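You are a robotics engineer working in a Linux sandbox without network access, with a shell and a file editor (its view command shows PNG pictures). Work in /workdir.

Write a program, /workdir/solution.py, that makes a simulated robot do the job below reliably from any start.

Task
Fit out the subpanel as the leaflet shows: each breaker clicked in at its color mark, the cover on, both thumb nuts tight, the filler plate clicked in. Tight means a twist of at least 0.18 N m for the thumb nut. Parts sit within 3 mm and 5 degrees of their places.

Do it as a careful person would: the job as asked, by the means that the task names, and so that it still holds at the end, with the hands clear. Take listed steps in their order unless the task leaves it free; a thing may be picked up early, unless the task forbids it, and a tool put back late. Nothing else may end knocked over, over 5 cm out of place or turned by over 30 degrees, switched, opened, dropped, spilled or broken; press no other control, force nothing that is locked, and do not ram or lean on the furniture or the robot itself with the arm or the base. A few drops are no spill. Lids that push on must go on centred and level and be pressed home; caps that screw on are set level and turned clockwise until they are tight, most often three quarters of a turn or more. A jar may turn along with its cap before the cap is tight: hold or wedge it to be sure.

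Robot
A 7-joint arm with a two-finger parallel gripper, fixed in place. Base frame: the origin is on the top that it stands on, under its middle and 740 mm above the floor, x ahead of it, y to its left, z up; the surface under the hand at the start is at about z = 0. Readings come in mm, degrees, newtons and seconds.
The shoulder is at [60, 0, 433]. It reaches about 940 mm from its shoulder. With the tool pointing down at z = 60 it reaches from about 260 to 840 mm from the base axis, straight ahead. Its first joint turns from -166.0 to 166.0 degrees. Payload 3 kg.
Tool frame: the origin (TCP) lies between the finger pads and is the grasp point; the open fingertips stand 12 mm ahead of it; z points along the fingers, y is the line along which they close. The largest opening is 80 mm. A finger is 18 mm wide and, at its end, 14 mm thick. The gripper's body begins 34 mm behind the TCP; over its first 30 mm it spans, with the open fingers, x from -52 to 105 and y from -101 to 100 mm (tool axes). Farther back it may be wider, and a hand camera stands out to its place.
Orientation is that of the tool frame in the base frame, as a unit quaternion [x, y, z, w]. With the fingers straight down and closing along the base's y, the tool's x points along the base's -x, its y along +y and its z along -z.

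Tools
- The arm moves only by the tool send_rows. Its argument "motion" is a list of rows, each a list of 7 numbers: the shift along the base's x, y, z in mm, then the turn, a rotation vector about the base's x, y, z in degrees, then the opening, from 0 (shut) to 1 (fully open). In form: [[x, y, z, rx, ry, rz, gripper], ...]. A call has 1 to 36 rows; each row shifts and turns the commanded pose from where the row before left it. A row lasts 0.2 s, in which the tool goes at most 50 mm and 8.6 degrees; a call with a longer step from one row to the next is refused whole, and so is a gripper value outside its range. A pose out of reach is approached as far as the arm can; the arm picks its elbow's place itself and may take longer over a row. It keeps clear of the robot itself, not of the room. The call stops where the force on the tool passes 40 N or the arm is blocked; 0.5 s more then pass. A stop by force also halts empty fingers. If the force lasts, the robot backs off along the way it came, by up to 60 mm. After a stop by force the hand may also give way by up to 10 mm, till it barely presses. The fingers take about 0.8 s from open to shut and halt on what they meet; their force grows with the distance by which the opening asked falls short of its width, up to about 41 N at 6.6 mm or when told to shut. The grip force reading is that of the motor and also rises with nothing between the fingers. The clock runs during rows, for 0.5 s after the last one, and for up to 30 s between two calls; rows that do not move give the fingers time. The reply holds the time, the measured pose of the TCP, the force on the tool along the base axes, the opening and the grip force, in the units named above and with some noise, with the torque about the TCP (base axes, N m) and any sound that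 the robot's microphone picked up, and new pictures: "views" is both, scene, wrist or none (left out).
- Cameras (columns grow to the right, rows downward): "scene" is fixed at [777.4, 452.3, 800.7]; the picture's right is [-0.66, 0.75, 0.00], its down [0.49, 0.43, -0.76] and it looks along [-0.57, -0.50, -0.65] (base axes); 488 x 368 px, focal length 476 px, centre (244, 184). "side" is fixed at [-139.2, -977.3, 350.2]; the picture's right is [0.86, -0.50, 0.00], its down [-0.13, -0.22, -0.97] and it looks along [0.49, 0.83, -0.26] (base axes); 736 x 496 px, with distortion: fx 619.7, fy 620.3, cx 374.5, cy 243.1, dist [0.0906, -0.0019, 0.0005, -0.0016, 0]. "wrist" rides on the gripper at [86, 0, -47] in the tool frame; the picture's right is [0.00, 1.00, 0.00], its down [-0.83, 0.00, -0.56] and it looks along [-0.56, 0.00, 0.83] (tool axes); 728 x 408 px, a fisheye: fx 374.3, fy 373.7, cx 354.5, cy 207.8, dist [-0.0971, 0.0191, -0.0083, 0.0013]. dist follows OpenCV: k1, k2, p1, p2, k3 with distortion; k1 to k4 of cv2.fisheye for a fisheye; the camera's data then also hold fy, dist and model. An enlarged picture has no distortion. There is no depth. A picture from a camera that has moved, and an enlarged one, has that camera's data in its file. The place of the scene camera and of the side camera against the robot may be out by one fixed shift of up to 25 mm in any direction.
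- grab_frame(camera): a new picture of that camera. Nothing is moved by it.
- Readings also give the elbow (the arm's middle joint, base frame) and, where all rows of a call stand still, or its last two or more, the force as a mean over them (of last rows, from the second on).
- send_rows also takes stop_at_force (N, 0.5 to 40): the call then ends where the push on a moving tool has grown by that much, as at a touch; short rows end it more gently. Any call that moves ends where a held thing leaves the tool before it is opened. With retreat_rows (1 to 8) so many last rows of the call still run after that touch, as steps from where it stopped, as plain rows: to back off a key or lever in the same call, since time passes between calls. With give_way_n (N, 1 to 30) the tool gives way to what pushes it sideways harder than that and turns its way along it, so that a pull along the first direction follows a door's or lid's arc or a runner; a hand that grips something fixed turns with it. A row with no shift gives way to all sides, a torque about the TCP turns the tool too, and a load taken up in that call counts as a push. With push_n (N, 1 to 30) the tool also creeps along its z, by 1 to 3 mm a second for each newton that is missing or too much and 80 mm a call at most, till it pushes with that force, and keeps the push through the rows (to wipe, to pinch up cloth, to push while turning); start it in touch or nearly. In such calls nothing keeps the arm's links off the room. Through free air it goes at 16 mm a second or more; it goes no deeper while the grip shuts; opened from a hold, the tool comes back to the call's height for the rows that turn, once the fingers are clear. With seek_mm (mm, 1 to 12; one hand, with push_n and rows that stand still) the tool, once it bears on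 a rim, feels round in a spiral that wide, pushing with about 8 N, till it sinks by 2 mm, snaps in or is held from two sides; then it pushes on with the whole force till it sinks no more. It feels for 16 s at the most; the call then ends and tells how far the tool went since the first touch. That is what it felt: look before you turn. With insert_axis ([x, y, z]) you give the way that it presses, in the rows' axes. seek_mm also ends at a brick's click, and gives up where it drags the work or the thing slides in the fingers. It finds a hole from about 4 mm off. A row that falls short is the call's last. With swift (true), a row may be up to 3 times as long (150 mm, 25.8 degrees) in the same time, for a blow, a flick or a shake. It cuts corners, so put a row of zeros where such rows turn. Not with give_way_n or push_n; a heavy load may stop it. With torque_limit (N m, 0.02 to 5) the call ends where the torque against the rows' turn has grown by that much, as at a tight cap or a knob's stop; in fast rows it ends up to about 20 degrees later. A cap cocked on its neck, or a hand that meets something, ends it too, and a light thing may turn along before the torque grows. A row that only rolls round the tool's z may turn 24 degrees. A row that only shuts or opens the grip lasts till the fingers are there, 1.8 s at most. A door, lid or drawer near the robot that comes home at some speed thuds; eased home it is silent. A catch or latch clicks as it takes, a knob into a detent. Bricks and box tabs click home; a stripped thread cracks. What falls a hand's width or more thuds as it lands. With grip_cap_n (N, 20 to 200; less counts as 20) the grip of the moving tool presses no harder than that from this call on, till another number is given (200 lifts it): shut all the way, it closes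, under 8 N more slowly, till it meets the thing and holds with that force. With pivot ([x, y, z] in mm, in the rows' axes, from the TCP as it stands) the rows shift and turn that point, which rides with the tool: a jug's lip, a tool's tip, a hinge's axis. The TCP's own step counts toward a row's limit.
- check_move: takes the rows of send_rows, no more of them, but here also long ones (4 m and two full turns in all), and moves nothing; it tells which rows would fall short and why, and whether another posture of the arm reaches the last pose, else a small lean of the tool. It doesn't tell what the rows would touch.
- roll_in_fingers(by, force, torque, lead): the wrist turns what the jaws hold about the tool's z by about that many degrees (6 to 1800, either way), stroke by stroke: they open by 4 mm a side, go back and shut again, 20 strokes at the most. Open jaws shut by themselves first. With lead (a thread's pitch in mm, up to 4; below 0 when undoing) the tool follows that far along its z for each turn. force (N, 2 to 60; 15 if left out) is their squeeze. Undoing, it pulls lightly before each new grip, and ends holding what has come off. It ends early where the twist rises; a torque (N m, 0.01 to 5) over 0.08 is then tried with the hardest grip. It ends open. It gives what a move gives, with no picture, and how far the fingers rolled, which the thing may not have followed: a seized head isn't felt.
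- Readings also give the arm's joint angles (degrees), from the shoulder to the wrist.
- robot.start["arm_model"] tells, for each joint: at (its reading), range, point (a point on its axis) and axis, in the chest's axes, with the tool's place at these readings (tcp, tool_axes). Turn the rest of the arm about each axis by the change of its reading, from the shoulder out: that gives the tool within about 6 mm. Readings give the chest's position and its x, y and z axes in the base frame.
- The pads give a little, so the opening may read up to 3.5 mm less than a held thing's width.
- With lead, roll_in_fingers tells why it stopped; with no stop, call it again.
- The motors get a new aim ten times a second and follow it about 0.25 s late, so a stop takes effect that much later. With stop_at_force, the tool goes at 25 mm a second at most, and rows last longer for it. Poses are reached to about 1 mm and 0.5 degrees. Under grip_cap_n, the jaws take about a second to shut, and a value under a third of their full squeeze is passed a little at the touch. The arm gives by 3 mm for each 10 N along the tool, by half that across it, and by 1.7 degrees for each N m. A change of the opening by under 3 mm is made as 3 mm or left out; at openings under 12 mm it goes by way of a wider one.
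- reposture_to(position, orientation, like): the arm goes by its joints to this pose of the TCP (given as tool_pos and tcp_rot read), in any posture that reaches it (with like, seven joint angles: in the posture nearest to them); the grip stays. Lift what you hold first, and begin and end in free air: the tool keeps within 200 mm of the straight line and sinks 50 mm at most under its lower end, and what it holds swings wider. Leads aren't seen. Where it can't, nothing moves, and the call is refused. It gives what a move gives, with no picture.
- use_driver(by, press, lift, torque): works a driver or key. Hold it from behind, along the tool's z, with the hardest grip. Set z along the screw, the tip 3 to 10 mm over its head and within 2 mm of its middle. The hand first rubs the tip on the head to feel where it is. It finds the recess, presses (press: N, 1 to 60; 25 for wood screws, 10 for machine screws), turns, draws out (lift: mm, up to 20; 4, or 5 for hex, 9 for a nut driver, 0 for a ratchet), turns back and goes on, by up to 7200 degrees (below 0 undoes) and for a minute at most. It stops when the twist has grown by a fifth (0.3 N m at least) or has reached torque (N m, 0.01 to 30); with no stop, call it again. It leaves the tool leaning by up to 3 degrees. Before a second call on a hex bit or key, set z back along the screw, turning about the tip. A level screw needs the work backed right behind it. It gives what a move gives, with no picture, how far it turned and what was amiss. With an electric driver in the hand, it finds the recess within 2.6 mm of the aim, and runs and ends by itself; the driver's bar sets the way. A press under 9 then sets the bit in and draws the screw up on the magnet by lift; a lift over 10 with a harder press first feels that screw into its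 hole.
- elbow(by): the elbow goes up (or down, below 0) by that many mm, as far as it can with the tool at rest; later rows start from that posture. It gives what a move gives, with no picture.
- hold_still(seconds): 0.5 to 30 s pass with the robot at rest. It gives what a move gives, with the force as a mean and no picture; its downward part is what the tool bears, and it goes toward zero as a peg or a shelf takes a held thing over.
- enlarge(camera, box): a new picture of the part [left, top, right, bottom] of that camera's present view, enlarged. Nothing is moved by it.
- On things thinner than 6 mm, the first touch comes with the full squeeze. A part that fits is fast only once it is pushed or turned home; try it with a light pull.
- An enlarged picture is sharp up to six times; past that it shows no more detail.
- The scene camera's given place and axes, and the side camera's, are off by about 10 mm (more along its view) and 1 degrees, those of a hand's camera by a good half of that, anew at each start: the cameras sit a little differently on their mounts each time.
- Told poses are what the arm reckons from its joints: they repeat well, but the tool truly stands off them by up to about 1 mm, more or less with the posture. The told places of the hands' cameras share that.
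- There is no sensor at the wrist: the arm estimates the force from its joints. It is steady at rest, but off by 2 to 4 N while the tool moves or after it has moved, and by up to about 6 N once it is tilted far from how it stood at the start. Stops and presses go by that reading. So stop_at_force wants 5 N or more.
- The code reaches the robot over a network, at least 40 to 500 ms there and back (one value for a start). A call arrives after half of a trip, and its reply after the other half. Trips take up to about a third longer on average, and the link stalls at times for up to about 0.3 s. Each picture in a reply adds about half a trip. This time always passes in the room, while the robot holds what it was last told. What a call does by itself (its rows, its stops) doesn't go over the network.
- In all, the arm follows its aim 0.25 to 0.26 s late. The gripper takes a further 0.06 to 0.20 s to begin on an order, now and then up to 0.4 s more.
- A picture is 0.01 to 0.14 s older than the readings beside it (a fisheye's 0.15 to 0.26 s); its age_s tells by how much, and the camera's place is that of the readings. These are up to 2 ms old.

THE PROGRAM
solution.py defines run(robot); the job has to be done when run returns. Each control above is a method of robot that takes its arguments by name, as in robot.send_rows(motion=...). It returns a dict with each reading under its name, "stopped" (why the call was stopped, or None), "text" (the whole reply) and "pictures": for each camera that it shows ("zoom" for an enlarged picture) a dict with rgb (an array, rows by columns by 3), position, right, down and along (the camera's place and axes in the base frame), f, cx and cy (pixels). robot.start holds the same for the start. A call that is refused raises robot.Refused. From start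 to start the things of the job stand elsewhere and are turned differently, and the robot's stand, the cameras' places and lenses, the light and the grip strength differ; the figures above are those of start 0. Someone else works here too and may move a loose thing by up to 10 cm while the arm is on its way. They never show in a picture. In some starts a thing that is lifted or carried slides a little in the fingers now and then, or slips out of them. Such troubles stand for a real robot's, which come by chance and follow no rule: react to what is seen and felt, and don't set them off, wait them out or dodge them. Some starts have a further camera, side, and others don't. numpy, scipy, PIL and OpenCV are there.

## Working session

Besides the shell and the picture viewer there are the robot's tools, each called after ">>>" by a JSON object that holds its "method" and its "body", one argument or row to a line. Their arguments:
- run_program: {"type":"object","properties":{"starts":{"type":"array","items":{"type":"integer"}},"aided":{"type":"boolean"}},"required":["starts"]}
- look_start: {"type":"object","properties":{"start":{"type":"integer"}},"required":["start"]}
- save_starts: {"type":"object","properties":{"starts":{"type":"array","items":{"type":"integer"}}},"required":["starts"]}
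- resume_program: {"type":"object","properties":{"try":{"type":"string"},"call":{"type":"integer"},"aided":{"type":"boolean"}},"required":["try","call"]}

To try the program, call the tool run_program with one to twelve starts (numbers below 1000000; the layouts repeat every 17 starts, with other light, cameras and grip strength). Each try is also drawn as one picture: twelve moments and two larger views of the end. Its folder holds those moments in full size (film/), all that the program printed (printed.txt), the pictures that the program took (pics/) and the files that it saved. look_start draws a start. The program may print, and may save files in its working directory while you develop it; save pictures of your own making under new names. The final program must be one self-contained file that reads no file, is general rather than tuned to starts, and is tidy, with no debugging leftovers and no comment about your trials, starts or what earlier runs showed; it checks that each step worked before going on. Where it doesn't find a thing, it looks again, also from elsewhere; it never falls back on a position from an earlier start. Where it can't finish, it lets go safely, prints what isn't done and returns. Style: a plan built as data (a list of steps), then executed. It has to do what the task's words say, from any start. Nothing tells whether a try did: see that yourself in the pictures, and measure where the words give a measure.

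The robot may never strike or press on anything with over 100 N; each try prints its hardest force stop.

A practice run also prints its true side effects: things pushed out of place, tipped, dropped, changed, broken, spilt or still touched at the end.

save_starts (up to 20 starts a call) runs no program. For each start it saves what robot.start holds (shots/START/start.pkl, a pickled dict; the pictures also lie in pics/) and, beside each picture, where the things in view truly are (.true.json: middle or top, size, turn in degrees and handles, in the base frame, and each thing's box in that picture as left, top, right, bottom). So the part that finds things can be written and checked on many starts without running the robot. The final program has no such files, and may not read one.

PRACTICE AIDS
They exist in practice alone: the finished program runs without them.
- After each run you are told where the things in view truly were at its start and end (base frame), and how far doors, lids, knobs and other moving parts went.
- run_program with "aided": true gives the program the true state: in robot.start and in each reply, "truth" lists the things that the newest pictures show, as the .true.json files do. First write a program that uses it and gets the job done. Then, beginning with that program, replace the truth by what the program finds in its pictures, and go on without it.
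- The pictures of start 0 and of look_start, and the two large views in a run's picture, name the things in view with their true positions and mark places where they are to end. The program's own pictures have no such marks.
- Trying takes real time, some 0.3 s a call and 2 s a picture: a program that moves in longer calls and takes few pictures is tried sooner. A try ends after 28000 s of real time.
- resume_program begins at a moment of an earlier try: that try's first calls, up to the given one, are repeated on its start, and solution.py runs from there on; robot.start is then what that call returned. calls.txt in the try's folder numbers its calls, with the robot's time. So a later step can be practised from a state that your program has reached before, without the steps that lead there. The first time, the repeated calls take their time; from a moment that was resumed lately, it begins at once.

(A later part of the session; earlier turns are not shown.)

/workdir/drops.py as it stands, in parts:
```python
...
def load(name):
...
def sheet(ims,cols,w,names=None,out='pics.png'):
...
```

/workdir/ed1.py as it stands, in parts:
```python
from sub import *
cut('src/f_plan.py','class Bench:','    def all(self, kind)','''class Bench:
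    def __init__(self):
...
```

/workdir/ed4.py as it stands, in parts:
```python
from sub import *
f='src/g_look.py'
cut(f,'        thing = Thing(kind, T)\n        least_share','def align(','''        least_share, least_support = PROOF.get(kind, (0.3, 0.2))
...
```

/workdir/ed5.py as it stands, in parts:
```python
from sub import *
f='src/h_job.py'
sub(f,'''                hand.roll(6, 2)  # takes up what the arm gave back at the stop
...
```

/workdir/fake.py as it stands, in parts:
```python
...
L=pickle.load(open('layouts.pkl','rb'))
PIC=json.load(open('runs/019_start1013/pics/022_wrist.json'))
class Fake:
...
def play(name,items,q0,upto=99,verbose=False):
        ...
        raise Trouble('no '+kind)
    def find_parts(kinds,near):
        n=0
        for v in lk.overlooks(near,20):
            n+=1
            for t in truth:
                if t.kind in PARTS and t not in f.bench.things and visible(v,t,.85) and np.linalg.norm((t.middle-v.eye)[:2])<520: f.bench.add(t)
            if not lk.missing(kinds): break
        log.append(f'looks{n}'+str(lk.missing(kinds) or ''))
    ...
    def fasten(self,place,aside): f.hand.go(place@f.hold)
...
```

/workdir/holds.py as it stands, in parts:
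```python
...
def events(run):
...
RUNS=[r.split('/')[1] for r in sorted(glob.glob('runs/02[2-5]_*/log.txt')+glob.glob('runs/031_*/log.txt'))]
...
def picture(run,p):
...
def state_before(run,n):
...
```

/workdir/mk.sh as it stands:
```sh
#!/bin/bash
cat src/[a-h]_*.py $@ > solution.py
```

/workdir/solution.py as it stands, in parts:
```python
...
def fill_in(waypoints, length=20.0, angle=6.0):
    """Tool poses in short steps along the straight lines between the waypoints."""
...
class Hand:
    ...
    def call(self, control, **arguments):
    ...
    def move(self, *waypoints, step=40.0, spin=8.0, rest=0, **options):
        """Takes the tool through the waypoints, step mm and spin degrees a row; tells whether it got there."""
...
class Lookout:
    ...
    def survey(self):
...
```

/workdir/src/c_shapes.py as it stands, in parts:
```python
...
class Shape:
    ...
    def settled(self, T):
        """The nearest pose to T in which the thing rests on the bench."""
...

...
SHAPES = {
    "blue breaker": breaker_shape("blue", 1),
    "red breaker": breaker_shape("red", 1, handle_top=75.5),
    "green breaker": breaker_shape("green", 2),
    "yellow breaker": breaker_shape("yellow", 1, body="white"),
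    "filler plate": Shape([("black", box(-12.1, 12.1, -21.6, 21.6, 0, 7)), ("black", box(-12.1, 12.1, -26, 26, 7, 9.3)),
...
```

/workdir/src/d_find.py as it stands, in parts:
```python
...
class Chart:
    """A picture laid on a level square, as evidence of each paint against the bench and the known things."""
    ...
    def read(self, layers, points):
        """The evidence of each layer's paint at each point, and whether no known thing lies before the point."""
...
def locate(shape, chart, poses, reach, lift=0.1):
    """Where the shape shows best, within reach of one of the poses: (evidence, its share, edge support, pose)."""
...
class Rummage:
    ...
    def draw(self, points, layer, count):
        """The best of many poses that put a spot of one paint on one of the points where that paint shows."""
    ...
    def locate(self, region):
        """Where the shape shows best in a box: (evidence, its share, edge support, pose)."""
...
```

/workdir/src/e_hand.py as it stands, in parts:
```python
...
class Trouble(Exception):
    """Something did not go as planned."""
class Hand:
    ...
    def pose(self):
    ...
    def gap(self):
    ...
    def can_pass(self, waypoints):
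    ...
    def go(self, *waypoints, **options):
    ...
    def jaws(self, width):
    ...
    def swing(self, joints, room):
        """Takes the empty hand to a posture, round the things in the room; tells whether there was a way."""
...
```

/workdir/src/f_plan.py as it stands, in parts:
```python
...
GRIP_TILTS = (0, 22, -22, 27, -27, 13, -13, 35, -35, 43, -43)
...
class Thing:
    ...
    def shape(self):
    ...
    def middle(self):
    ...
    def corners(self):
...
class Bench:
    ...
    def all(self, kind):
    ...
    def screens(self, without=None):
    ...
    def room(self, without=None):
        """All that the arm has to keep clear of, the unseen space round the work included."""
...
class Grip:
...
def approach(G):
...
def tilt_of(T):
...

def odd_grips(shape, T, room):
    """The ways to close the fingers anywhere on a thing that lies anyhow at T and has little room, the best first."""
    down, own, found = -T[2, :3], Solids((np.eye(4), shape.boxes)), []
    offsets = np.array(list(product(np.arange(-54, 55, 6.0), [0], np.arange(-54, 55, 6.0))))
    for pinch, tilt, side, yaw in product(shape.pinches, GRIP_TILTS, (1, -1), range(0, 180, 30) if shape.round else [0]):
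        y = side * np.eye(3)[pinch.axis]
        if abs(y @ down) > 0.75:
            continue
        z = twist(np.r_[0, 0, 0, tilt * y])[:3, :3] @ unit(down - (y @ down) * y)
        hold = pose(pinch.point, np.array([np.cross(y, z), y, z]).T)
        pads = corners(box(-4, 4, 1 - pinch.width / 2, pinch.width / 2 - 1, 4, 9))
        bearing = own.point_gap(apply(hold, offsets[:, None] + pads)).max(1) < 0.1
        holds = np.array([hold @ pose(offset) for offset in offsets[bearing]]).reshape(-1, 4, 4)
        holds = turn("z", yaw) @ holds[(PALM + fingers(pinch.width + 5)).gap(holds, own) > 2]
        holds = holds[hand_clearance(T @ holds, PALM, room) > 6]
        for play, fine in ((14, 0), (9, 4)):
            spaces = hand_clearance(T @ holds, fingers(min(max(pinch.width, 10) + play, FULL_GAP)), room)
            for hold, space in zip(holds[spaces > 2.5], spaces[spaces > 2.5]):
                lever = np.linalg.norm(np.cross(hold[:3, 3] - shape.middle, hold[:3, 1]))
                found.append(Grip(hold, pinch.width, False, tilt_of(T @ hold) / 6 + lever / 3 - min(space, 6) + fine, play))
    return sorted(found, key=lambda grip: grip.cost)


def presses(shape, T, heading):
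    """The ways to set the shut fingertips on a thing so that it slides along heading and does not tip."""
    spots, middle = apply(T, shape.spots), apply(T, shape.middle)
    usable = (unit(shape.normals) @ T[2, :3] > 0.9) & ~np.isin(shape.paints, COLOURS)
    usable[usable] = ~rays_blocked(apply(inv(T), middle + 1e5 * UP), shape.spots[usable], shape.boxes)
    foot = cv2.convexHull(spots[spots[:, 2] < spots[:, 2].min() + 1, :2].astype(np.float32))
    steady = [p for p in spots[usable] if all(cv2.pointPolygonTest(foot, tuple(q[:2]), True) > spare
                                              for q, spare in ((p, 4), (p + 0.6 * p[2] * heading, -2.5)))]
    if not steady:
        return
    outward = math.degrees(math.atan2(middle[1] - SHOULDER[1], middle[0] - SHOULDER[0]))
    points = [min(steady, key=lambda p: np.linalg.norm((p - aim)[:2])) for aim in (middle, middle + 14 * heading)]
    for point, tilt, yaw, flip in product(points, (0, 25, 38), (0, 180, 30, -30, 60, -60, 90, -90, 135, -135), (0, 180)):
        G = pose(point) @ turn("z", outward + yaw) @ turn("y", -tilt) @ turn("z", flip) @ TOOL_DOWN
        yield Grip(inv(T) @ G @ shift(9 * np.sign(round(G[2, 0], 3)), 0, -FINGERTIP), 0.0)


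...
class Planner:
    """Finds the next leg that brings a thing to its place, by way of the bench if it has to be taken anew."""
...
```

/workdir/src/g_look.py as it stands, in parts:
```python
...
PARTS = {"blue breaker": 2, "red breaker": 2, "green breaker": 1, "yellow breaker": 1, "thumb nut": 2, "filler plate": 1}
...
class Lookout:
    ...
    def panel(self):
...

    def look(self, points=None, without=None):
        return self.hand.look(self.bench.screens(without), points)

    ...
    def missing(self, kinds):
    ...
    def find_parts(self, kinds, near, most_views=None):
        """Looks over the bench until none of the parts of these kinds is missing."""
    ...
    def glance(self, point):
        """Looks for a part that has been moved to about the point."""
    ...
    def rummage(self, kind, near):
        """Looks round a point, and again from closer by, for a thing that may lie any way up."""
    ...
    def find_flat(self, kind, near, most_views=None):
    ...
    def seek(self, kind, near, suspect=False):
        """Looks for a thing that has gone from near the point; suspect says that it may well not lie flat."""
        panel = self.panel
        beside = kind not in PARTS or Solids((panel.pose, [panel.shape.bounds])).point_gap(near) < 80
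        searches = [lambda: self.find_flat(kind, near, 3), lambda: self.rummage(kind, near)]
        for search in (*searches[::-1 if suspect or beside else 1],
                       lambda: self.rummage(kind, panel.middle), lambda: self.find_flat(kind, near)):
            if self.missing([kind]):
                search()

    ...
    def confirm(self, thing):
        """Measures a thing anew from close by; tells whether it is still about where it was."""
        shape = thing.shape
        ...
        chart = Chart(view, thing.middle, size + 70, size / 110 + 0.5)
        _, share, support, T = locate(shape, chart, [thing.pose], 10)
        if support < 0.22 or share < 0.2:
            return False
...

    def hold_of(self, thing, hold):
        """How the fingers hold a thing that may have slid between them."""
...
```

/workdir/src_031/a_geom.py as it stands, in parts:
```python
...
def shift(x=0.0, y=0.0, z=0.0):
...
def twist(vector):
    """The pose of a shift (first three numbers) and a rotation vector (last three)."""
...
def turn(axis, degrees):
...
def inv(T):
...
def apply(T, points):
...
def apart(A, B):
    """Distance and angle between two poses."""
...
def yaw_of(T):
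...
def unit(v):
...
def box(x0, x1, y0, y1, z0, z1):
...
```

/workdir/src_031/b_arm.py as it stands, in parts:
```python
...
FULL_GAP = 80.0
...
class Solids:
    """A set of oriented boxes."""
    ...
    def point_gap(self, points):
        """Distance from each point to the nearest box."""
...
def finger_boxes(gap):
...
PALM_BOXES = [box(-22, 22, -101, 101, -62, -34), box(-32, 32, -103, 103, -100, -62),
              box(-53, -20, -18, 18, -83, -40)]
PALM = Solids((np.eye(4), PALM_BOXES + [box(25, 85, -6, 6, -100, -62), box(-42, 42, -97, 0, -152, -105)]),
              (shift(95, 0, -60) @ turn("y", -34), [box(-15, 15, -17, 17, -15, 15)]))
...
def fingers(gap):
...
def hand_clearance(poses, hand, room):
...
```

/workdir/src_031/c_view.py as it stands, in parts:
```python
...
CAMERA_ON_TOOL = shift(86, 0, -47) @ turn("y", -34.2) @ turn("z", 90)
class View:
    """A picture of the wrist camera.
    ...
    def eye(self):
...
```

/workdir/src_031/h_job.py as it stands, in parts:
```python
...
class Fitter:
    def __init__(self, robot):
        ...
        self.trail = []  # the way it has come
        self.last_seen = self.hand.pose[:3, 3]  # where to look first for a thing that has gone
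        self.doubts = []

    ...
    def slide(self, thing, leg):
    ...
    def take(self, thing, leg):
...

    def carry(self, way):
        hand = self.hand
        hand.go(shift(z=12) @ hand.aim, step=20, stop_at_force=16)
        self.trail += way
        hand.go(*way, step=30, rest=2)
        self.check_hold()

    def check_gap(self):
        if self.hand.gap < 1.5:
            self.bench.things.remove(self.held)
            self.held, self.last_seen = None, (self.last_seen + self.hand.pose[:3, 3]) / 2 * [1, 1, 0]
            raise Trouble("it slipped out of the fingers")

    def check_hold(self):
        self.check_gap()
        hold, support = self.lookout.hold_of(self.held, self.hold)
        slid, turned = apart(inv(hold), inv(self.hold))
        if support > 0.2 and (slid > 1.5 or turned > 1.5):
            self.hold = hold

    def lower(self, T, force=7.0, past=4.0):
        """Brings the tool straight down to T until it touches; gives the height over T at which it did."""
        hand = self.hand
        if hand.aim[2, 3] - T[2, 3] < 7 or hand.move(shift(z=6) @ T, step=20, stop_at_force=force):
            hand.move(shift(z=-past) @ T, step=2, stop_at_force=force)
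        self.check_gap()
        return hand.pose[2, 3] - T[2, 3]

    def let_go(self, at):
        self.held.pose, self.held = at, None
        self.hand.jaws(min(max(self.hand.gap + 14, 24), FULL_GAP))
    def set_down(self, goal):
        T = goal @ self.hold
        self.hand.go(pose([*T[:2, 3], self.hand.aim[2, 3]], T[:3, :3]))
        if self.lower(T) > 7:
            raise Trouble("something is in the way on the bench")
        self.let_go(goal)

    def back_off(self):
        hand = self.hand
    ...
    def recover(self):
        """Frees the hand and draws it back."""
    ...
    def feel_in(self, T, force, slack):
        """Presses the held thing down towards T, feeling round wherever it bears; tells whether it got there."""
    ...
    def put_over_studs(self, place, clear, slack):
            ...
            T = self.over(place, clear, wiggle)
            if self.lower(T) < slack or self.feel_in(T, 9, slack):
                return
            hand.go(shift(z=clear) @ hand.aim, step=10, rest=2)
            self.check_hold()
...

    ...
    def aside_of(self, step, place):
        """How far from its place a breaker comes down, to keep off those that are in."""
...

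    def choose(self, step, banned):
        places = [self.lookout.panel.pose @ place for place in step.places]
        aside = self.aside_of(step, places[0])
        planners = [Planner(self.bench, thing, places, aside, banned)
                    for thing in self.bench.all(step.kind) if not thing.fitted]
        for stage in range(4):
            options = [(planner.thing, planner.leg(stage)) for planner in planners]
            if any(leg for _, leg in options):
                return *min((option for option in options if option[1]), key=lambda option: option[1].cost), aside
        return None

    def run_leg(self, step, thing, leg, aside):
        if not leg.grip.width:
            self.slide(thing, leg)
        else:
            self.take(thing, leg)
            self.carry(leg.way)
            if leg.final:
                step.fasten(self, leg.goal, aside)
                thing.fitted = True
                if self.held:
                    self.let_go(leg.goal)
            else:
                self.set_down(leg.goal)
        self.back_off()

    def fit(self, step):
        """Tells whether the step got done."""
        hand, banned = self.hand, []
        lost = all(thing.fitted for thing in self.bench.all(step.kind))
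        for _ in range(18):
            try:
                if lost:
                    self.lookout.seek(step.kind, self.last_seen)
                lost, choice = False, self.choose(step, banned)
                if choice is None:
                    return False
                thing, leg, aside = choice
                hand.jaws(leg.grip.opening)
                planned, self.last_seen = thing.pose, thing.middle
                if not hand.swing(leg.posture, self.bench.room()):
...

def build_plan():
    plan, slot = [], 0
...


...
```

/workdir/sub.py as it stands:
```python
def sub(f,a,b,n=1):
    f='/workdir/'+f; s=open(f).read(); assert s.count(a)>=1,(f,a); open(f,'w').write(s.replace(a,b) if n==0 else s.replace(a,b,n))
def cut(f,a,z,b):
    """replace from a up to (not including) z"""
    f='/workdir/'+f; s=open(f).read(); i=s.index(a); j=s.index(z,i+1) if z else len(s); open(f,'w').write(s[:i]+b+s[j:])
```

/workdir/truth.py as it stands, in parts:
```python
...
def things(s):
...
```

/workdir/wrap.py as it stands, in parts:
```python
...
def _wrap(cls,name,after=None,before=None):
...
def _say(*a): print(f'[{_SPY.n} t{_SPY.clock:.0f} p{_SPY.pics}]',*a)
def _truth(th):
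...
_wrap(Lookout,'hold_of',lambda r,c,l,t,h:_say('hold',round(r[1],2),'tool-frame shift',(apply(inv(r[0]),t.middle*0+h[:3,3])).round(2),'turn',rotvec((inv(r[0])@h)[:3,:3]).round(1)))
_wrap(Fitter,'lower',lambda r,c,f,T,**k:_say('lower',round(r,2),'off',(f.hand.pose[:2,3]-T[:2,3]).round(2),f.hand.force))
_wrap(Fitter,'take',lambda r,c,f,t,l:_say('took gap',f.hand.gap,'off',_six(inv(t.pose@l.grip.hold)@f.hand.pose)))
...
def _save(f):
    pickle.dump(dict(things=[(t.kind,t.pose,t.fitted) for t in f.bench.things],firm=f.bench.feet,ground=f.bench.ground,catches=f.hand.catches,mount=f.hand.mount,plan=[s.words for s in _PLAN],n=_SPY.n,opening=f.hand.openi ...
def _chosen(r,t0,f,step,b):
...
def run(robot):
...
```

```bash
cd /workdir; cat > /tmp/l.py <<'E'
exec(open('rum.py').read().split("if __name__")[0])
found=pickle.load(open('found.pkl','rb')); ims=[];names=[]
for n in ['5000.1','5003.1','5011.2','5009.1','5000.2','5002.4','5004.1','5001.2']:
    d=load(n); T=found[n][3]; sh=SHAPES[d['kind']]; room=d['bench'].room(); P=[t for t in d['bench'].things if t.kind=='panel'][0].pose
    print(n,(inv(P)@T)[:3].round(2).tolist(),P[:2,3].round(),round(yaw_of(P)))
    v=d['V'][0][0 if d['kind']!='cover' else 1]; ims.append(draw(v,[(sh,T)])); names.append(n)
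    down=-T[2,:3]; own=Solids((np.eye(4),sh.boxes)); offsets=np.array(list(product(np.arange(-54,55,6.),[0],np.arange(-54,55,6.))))
    for pinch in sh.pinches:
        best=[-99,-99,0]
        for tilt,side in product(GRIP_TILTS,(1,-1)):
            y=side*np.eye(3)[pinch.axis]
            if abs(y@down)>.75: continue
            z=twist(np.r_[0,0,0,tilt*y])[:3,:3]@unit(down-(y@down)*y); hold=pose(pinch.point,np.array([np.cross(y,z),y,z]).T)
            pads=corners(box(-4,4,1-pinch.width/2,pinch.width/2-1,4,9)); b=own.point_gap(apply(hold,offsets[:,None]+pads)).max(1)<.1
            H=np.array([hold@pose(o) for o in offsets[b]]).reshape(-1,4,4); H=H[(PALM+fingers(pinch.width+5)).gap(H,own)>2]; best[2]+=len(H)
            if len(H):
                a=hand_clearance(T@H,PALM,room); f=hand_clearance(T@H,fingers(pinch.width+9),room); k=np.minimum(a-6,f-2.5).argmax()
                if min(a[k]-6,f[k]-2.5)>min(best[0]-6,best[1]-2.5): best[:2]=a[k],f[k]
        print('   ',pinch.axis,pinch.width,np.round(best,1))
sheet(ims,4,400,names)
E
python3 /tmp/l.py
```

```text
5000.1 [[-0.01, 0.26, 0.97, -113.22], [0.27, 0.93, -0.25, -7.6], [-0.96, 0.26, -0.08, 66.14]] [ 309. -300.] -90
    1 42.0 [-99 -99   0]
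    0 24.599999999999998 [-99 -99   0]
    2 63.5 [ 9.9 -1.  88. ]
    2 49.5 [  1.  -10.1   6. ]
    2 49.5 [24.2  1.5  8. ]
5003.1 [[0.18, -0.0, -0.98, 129.78], [-0.13, 0.99, -0.03, -30.67], [0.98, 0.13, 0.18, 54.71]] [349. 310.] 0
    1 42.0 [-99 -99   0]
    0 24.599999999999998 [-99 -99   0]
    2 63.5 [ 5.  -0.9 86. ]
    2 49.5 [-1.8 -0.9  4. ]
    2 49.5 [11.4 -1.1  4. ]
5011.2 [[0.01, -0.05, 1.0, 8.12], [-0.27, -0.96, -0.04, -16.33], [0.96, -0.27, -0.02, 64.98]] [349. 309.] 0
    1 42.0 [-99 -99   0]
    0 24.599999999999998 [-99 -99   0]
    2 63.5 [ -5.9 -13.   66. ]
    2 49.5 [10.4 -4.8  8. ]
    2 49.5 [-10.7 -17.7   6. ]
5009.1 [[0.01, -0.77, -0.63, 22.89], [0.85, -0.32, 0.41, 63.87], [-0.52, -0.55, 0.66, 42.2]] [350. 311.] 0
    1 42.0 [-99 -99   0]
    0 24.599999999999998 [  5.7  -6.2 810. ]
    2 63.5 [-23.  -18.2  36. ]
    2 49.5 [-18.2  -7.2  26. ]
    2 49.5 [-51.8 -26.7   2. ]
5000.2 [[0.3, -0.13, 0.95, 149.73], [-0.05, 0.99, 0.15, -59.08], [-0.95, -0.09, 0.29, 30.15]] [ 309. -300.] -90
    1 42.0 [-99 -99   0]
    0 24.599999999999998 [-99 -99   0]
    2 63.5 [-19.6 -11.5  72. ]
    2 49.5 [-20.9  -9.3   4. ]
    2 49.5 [-24.6 -10.1   4. ]
5002.4 [[0.99, 0.01, -0.13, -102.48], [0.06, 0.86, 0.5, 120.91], [0.11, -0.51, 0.85, 71.97]] [310. 150.] -90
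    1 10 [-25.7  15.6 198. ]
5004.1 [[0.0, -1.0, 0.0, 149.33], [1.0, 0.0, -0.0, 118.17], [0.0, 0.0, 1.0, 11.32]] [ 310. -249.] -90
    1 25 [-13.8  -2.8   2. ]
5001.2 [[-0.0, -1.0, 0.0, 227.43], [1.0, -0.0, 0.0, 96.97], [-0.0, 0.0, 1.0, 1.56]] [ 310. -150.] -90
    1 25 [-10.4   4.5   2. ]
```

View /workdir/pics.png

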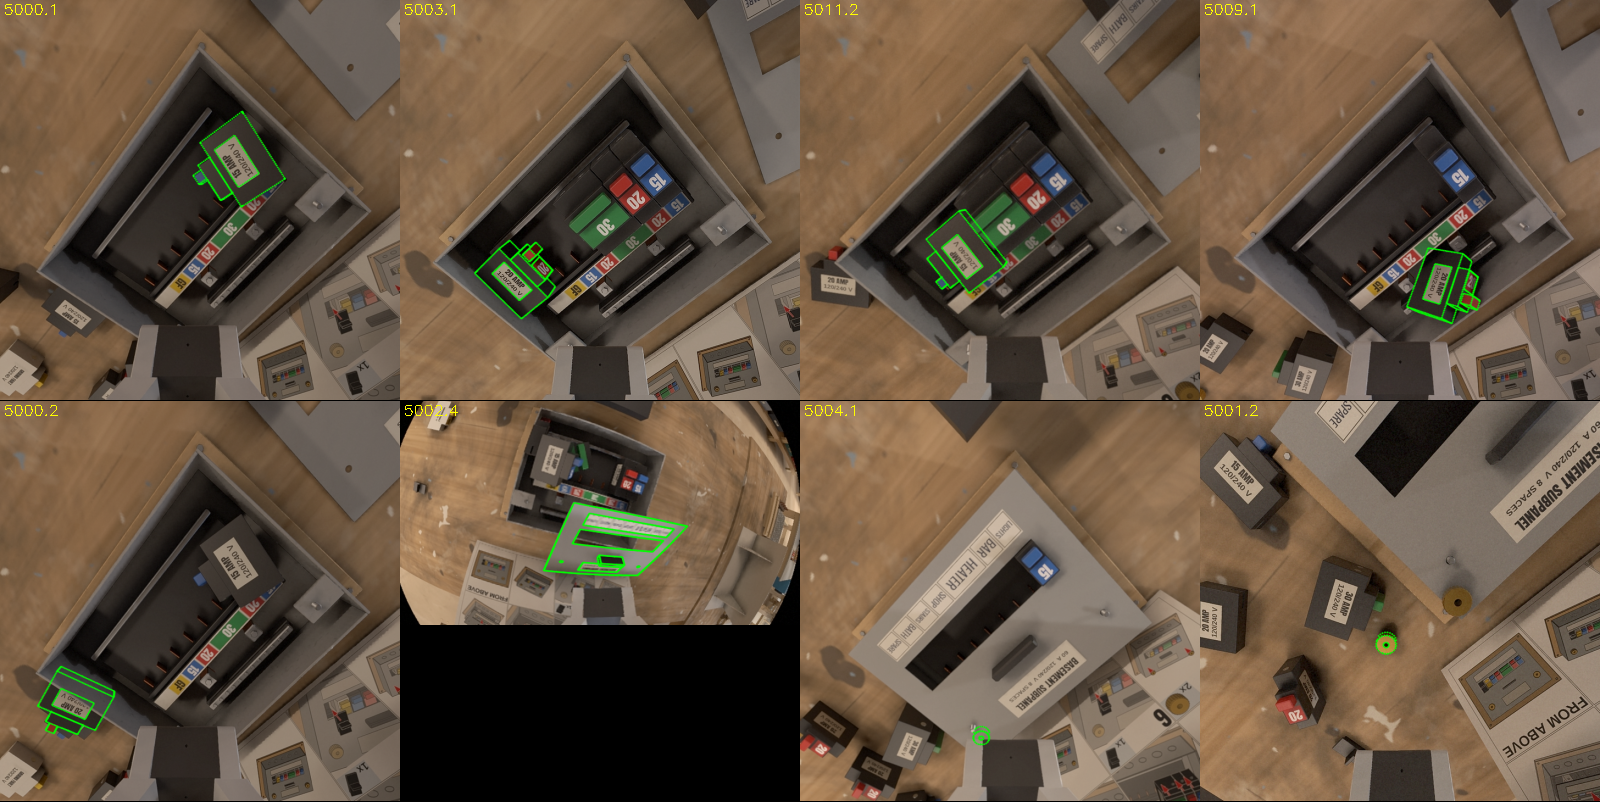

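```bash
cd /workdir; cat > /tmp/e.py <<'E'
from sub import *
F='src/f_plan.py'
cut(F,'def odd_grips(','def presses(','''def odd_grips(shape, T, room):
    """The ways to close the fingers anywhere on a thing that lies anyhow at T and has little room, the best first."""
    down, own, found = -T[2, :3], Solids((np.eye(4), shape.boxes)), []
    offsets = np.array(list(product(np.arange(-55, 56, 5.0), [0], np.arange(-55, 56, 5.0))))
    for pinch, tilt, side, yaw in product(shape.pinches, GRIP_TILTS, (1, -1), range(0, 180, 30) if shape.round else [0]):
        y = side * np.eye(3)[pinch.axis]
        if abs(y @ down) > 0.75:
            continue
        z = twist(np.r_[0, 0, 0, tilt * y])[:3, :3] @ unit(down - (y @ down) * y)
        hold = pose(pinch.point, np.array([np.cross(y, z), y, z]).T)
        pads = np.array(list(product((-6, -2, 2, 6), (1 - pinch.width / 2, pinch.width / 2 - 1), (-4, 0, 4, 8))))
        covered = (own.point_gap(apply(hold, offsets[:, None] + pads)) < 0.1).reshape(-1, 4, 2, 4).all(2).mean((1, 2))
        holds = np.array([hold @ pose(offset) for offset in offsets[covered > 0.3]]).reshape(-1, 4, 4)
        usable = (PALM + fingers(pinch.width + 5)).gap(holds, own) > 2
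        holds, covered = turn("z", yaw) @ holds[usable], covered[covered > 0.3][usable]
        clear = hand_clearance(T @ holds, PALM, room) > 6
        for play, fine in ((14, 0), (9, 4)):
            spaces = hand_clearance(T @ holds, fingers(min(max(pinch.width, 10) + play, FULL_GAP)), room) * clear
            for k in np.flatnonzero(spaces > 2.5):
                lever = np.linalg.norm(np.cross(holds[k, :3, 3] - shape.middle, holds[k, :3, 1]))
                cost = fine + tilt_of(T @ holds[k]) / 6 + lever / 4 - min(spaces[k], 6) - 10 * covered[k]
                found.append(Grip(holds[k], pinch.width, False, cost, play))
    return sorted(found, key=lambda grip: grip.cost)


''')
E
PYTHONPATH=. python3 /tmp/e.py;  export OMP_NUM_THREADS=1 OPENBLAS_NUM_THREADS=1; (python3 resc.py 0 > /tmp/a.txt 2>&1 & python3 resc.py 1 > /tmp/b.txt 2>&1; wait); cat /tmp/a.txt /tmp/b.txt | sort | grep -v "stage 0"
```

```text
5000.1 blue breaker astray [-78. -17.  63.] [-1.   0.3 -0.1] 28 stage 1 w 50 play 14 cost 2/29 tilt 5->15 up [-1.  0.  0.] at [-14.  37.  25.] 4s
5000.2 red breaker astray [185. -54.  41.] [-1.  -0.1  0.3] 44 stage 1 w 42 play 14 cost -4/14 tilt 14->4 up [-1.  0.  0.] at [-5.  0. 62.] 4s
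5001.2 thumb nut rest [227.  97.  10.] [-0.  0.  1.]  NONE 1s
5002.3 blue breaker astray [ 71. -19. 125.] [ 0.9 -0.2  0.3] 807 stage 1 w 64 play 14 cost -10/25 tilt 19->15 up [1. 0. 0.] at [ 5.  9. 32.] 5s
5002.4 cover astray [-104.  127.   83.] [ 0.1 -0.5  0.9] 0 NONE 1s
5003.1 red breaker astray [ 93. -32.  62.] [1.  0.1 0.2] 6 stage 1 w 42 play 14 cost -1/23 tilt 7->10 up [1. 0. 0.] at [ 9.  0. 63.] 4s
5003.3 yellow breaker astray [ 159. -172.   17.] [-1.  -0.  -0.1] 89 stage 1 w 50 play 14 cost -4/13 tilt 6->2 up [-1.  0.  0.] at [ -5. -33.  25.] 3s
5004.1 thumb nut astray [149. 118.  19.] [0. 0. 1.] 0 NONE 7s
5008.1 blue breaker astray [-28. -43.  75.] [-0.  1. -0.] 3049 stage 1 w 25 play 14 cost -13/20 tilt 1->1 up [0. 1. 0.] at [ 0. 10. 35.] 5s
5008.2 red breaker astray [148. -82.  34.] [-0.7 -0.3 -0.6] 0 NONE 5s
5008.3 green breaker astray [ 94. -20.  94.] [ 0.9 -0.1  0.4] 268 stage 1 w 42 play 14 cost -4/37 tilt 14->8 up [1. 0. 0.] at [ 4.  0. 62.] 4s
5009.1 red breaker astray [-1. 79. 67.] [-0.5 -0.5  0.7] 0 NONE 5s
5009.3 red breaker astray [-1. 79. 67.] [-0.5 -0.5  0.7] 0 NONE 5s
5010.1 thumb nut astray [  6. 162.   2.] [0. 0. 1.] 0 NONE 7s
5010.2 thumb nut rest [253.  51.   8.] [-0. -0.  1.]  stage 1 w 25 play 14 cost 6/29 tilt 22->22 up [0. 0. 1.] at [ 0.  0. 16.] 1s
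5010.3 filler plate astray [120. -11.  94.] [-0.6 -0.1 -0.8] 0 NONE 2s
5011.1 red breaker rest [193. -93.  16.] [ 1. -0.  0.]  stage 2 w 50 play 14 cost 6/26 tilt 0->0 up [1. 0. 0.] at [  2. -33.  25.] 1s
5011.2 blue breaker astray [ 45. -18.  64.] [ 1.  -0.3 -0. ] 8 stage 1 w 50 play 14 cost 3/26 tilt 1->16 up [1. 0. 0.] at [  3. -39.  25.] 4s
5011.3 yellow breaker astray [ 41. -58.  78.] [0.9 0.4 0.2] 154 stage 1 w 50 play 14 cost -1/21 tilt 24->24 up [0.9 0.4 0.2] at [ 0. 33. 25.] 4s
```

```bash
cd /workdir; cat > /tmp/e.py <<'E'
from sub import *
F='src/h_job.py'
sub(F,'''        self.last_seen = self.hand.pose[:3, 3]  # where to look first for a thing that has gone
''','''        self.last_seen = {}  # for each kind, where to look first for a thing that has gone
        self.retakes = 0  # how often in this step a thing was put back for its doubtful hold
''')
cut(F,'    def carry(self, way):','    def lower(','''    def carry(self, way):
        hand = self.hand
        hand.go(way[0] if self.held.astray else shift(z=12) @ hand.aim, step=20, stop_at_force=16)
        self.trail += way
        hand.go(*way, step=30, rest=2)

    def forget(self, thing, near):
        self.bench.things.remove(thing)
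        self.last_seen[thing.kind] = near * [1, 1, 0]

    def check_gap(self):
        if self.hand.gap < 1.5:
            thing, self.held = self.held, None
            self.forget(thing, self.hand.pose[:3, 3])
            raise Trouble("it slipped out of the fingers")

    def check_hold(self, exact=True):
        """Follows a small slide in the fingers, and tells of it. A part that has to sit exactly is taken anew after more."""
        self.check_gap()
        hold, support = self.lookout.hold_of(self.held, self.hold)
        slid, turned = apart(inv(hold), inv(self.hold))
        if exact and not self.held.astray and self.retakes < 2 and (support < 0.3 or slid > 7 or turned > 5):
            self.retakes += 1
            raise Trouble("it has slid in the fingers")
        moved = support > 0.2 and (slid > 1.5 or turned > 1.5)
        if moved:
            self.hold = hold
        return moved

''')
sub(F,'''        self.hand.go(pose([*T[:2, 3], self.hand.aim[2, 3]], T[:3, :3]))
        if self.lower(T) > 7:
            raise Trouble("something is in the way on the bench")
        self.let_go(goal)
''','''        self.hand.go(pose([*T[:2, 3], self.hand.aim[2, 3]], T[:3, :3]))
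        if self.lower(T, past=12 if self.held.astray else 4) > (25 if self.held.astray else 7):
            raise Trouble("it met something before it was down on the bench")
        self.held.astray = False
        self.let_go(self.held.shape.settled(goal))
''')
sub(F,'''            if self.lower(T) < slack or self.feel_in(T, 9, slack):
                return
''','''            if self.lower(T) < slack or self.feel_in(T, 9, slack):
                return
''')
cut(F,'    def choose(','def build_plan','''    def choose(self, step, banned):
        """The next leg for the step, with a thing that is astray if that can be taken."""
        places = [self.lookout.panel.pose @ place for place in step.places]
        aside = self.aside_of(step, places[0])
        fallen = Solids(*[(thing.pose, thing.shape.boxes) for thing in self.bench.things
                          if thing.astray and thing.kind != step.kind])
        if Solids((np.eye(4), SHAPES[step.kind].boxes)).gap(places[0][None], fallen)[0] < 0:
            return None
        planners = [Planner(self.bench, thing, places, aside, banned)
                    for thing in self.bench.all(step.kind) if not thing.fitted]
        for astray, stage in product((True, False), range(4)):
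            options = [(planner.thing, planner.leg(stage)) for planner in planners if planner.thing.astray == astray]
            if any(leg for _, leg in options):
                return *min((option for option in options if option[1]), key=lambda option: option[1].cost), aside
        return None

    def run_leg(self, step, thing, leg, aside):
        if not leg.grip.width:
            self.slide(thing, leg)
        else:
            self.take(thing, leg)
            self.carry(leg.way)
            self.check_hold(exact=leg.final)
            if leg.final:
                step.fasten(self, leg.goal, aside)
                thing.fitted, thing.astray = True, False
                if self.held:
                    self.let_go(leg.goal)
            else:
                self.set_down(leg.goal)
        self.back_off()

    def try_leg(self, step, thing, leg, aside):
        """Runs the leg if a close look finds the thing as it was planned for; tells whether the arm could get there."""
        hand, planned = self.hand, thing.pose
        hand.jaws(leg.grip.opening)
        if not hand.swing(leg.posture, self.bench.room()):
            return False
        if not (thing.astray or self.lookout.confirm(thing)):
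            self.forget(thing, thing.middle)
            raise Trouble("it is not where it was")
        if (np.array(apart(planned, thing.pose)) <= (5, 5)).all():
            if not hand.can_pass([*approach(thing.pose @ leg.grip.hold), *leg.way, leg.goal @ leg.grip.hold]):
                return False
            self.run_leg(step, thing, leg, aside)
        return True

    def look_again(self, kind, thing, spot, suspect):
        """After trouble at a spot: looks for what was in the way there, and for the thing if it has gone or is in doubt."""
        if thing in self.bench.things:
            if thing.astray or suspect:
                self.forget(thing, thing.middle)
            if Solids((self.lookout.panel.pose, [self.lookout.panel.shape.bounds])).point_gap(spot) > 0:
                self.lookout.glance(spot)
        self.lookout.seek(kind, self.last_seen.get(kind, spot), suspect)

    def fit(self, step):
        """Tells whether the step got done."""
        banned, troubles, self.retakes = [], 0, 0
        thing, spot = None, None
        if all(other.fitted or other.astray for other in self.bench.all(step.kind)):
            thing = next((other for other in self.bench.all(step.kind) if other.astray), None)
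            spot = self.hand.pose[:3, 3] * [1, 1, 0]
        for _ in range(24):
            try:
                if spot is not None:
                    self.look_again(step.kind, thing, spot, suspect=troubles % 3 == 2)
                spot, choice = None, self.choose(step, banned)
                if choice is None:
                    return False
                thing, leg, aside = choice
                if not self.try_leg(step, thing, leg, aside):
                    banned.append(leg.posture)
                if thing.fitted:
                    return True
            except Trouble as trouble:
                print(f"{step.words}: {trouble}")
                spot, troubles = self.hand.pose[:3, 3] * [1, 1, 0], troubles + 1
                self.recover()
                if troubles == 8:
                    break
        return False


''')
E
PYTHONPATH=. python3 /tmp/e.py; sed -n '/def fit_nut/,/def aside_of/p' src/h_job.py
```

```text
    def fit_nut(self, place, aside):
        """Runs the nut down in brisk strokes; it is tight once it has withstood that twist and three slow ones."""
        hand, withstood = self.hand, 0
        self.put_over_studs(place, 7, 1.6)
        lowest = hand.aim[2, 3] - NUT_TRAVEL
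        for _ in range(30):
            first = hand.joints[6]
            stroke, spin = (45, 3) if withstood else (max(STROKE[1] - first, 1), 20)
            withstood = 0 if hand.roll(stroke, spin, torque_limit=TIGHT) else withstood + 1
            if withstood == 4:
                hand.roll(30, 3)  # finger tight: as far as the pads can take it
                return
            hand.jaws(36)
            hand.move(shift(z=max((first - hand.joints[6]) / 360, lowest - hand.aim[2, 3])) @ hand.aim)
            hand.roll(STROKE[0] - hand.joints[6], 20)
            hand.jaws(0)
            self.check_gap()
        if hand.move(shift(z=7) @ hand.aim, step=2, stop_at_force=6):
            raise Trouble("its thread does not take")
        self.doubts.append("tightening a thumb nut, which is on its thread but never withstood the twist")

    # A step from start to end

    def aside_of(self, step, place):
```

```bash
cd /workdir; cat > /tmp/e.py <<'E'
from sub import *
F='src/h_job.py'
cut(F,'    def check_hold(','    def lower(','''    def check_hold(self, exact=True):
        """Follows a small slide in the fingers; after a larger one, a part that has to sit exactly is taken anew."""
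        self.check_gap()
        hold, support = self.lookout.hold_of(self.held, self.hold)
        slid, turned = apart(inv(hold), inv(self.hold))
        if exact and not self.held.astray and self.retakes < 2 and (support < 0.3 or slid > 7 or turned > 5):
            self.retakes += 1
            raise Trouble("it has slid in the fingers")
        if support > 0.2 and (slid > 2 or turned > 2.5):
            self.hold = hold

''')
cut(F,'    def look_again(','def build_plan','''    def look_for(self, kind, suspect):
        """Seeks what is missing of a kind, and anew what is astray or has given trouble time and again."""
        for thing in self.bench.all(kind):
            if thing.astray or thing is suspect:
                self.forget(thing, thing.middle)
        self.lookout.seek(kind, self.last_seen.get(kind, self.hand.pose[:3, 3] * [1, 1, 0]), suspect is not None)

    def fit(self, step):
        """Tells whether the step got done."""
        banned, troubles, self.retakes = [], 0, 0
        thing, spot, search = None, None, True
        for _ in range(24):
            try:
                if search:
                    if thing in self.bench.things and not self.lookout.at_panel(spot, 0):
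                        self.lookout.glance(spot)
                    self.look_for(step.kind, thing if troubles % 3 == 2 else None)
                search, choice = False, self.choose(step, banned)
                if choice is None:
                    return False
                thing, leg, aside = choice
                if not self.try_leg(step, thing, leg, aside):
                    banned.append(leg.posture)
                if thing.fitted:
                    return True
            except Trouble as trouble:
                print(f"{step.words}: {trouble}")
                spot, search, troubles = self.hand.pose[:3, 3] * [1, 1, 0], True, troubles + 1
                self.recover()
                if troubles == 9:
                    break
        return bool(thing and thing.fitted)


''')
F='src/g_look.py'
sub(F,'''        panel = self.panel
        beside = kind not in PARTS or Solids((panel.pose, [panel.shape.bounds])).point_gap(near) < 80
        searches = [lambda: self.find_flat(kind, near, 3), lambda: self.rummage(kind, near)]
        for search in (*searches[::-1 if suspect or beside else 1],
                       lambda: self.rummage(kind, panel.middle), lambda: self.find_flat(kind, near)):
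''','''        searches = [lambda: self.find_flat(kind, near, 3), lambda: self.rummage(kind, near)]
        if suspect or kind not in PARTS or self.at_panel(near, 80):
            searches.reverse()
        for search in (*searches, lambda: self.rummage(kind, self.panel.middle), lambda: self.find_flat(kind, near)):
''')
sub(F,'''    def look(self, points=None, without=None):''','''    def at_panel(self, point, margin):
        return (np.abs(apply(inv(self.panel.pose), point)[:2]) < self.panel.shape.bounds[1, :2] + margin).all()

    def look(self, points=None, without=None):''')
E
PYTHONPATH=. python3 /tmp/e.py; cat > conft.py <<'E'
import sys; A=sys.argv[1:]
__name__='x'; exec(open('holds.py').read())
out=[]
for r in RUNS[int(A[0])::2]:
    for what,n,p,kind,leg,rest in events(r):
        if what!='confirm' or not rest.startswith('True') or 'breaker' not in kind: continue
        m=np.array([float(x) for x in re.findall(r'\[([^\]]*)\]',rest)[2].split()]); st=state_before(r,n); b=Bench(); b.things=[Thing(*t) for t in st['things']]
        th=min(b.all(kind),key=lambda t:np.linalg.norm(t.middle-m)); sh=th.shape
        v=View(picture(r,p),st['mount']); tool=v.told@inv(CAMERA_ON_TOOL); v.screens=[*b.screens(th),(tool,finger_boxes(min(80,max(leg[2]+14,24)) if leg[2] else 0)+PALM_BOXES)]
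        size=np.ptp(sh.bounds,axis=0).max(); chart=Chart(v,th.middle,size+70,size/110+.5)
        a=locate(sh,chart,[th.pose],10); T=a[3]; c=locate(sh,chart,[sh.settled(T@turn('z',180))],10)
        out.append((r,p,kind,int(np.abs(T[2,:3]).argmax()),a[0],a[1],a[2],c[0],c[1],c[2]))
pickle.dump(out,open(f'/tmp/c{A[0]}.pkl','wb'))
E
export OMP_NUM_THREADS=1 OPENBLAS_NUM_THREADS=1; time (python3 conft.py 0 & python3 conft.py 1; wait); python3 - <<'E'
import pickle,numpy as np
np.set_printoptions(suppress=True,precision=2,linewidth=170)
o=pickle.load(open('/tmp/c0.pkl','rb'))+pickle.load(open('/tmp/c1.pkl','rb'))
for ax in range(3):
    s=[x for x in o if x[3]==ax]
    if not s: continue
    r=np.array([x[7]*x[9]/(x[4]*x[6]) for x in s]); print(ax,len(s),np.percentile(r,[0,10,50,90,97,100]),'share',np.percentile([x[5] for x in s],[0,2,10,50]),'sup',np.percentile([x[6] for x in s],[0,2,10,50]))
    for x,q in zip(s,r):
        if q>.95: print('  ',x[:3],np.array(x[4:]),round(q,2))
E
```

```text
0 232 [0.36 0.52 0.65 0.74 0.84 0.89] share [0.58 0.62 0.71 0.82] sup [0.33 0.43 0.46 0.51]
2 192 [-0.12  0.23  0.33  0.41  0.45  0.49] share [0.4  0.54 0.6  0.7 ] sup [0.38 0.4  0.44 0.47]
real	2m23.972s
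user	4m35.229s
sys	0m1.486s
```

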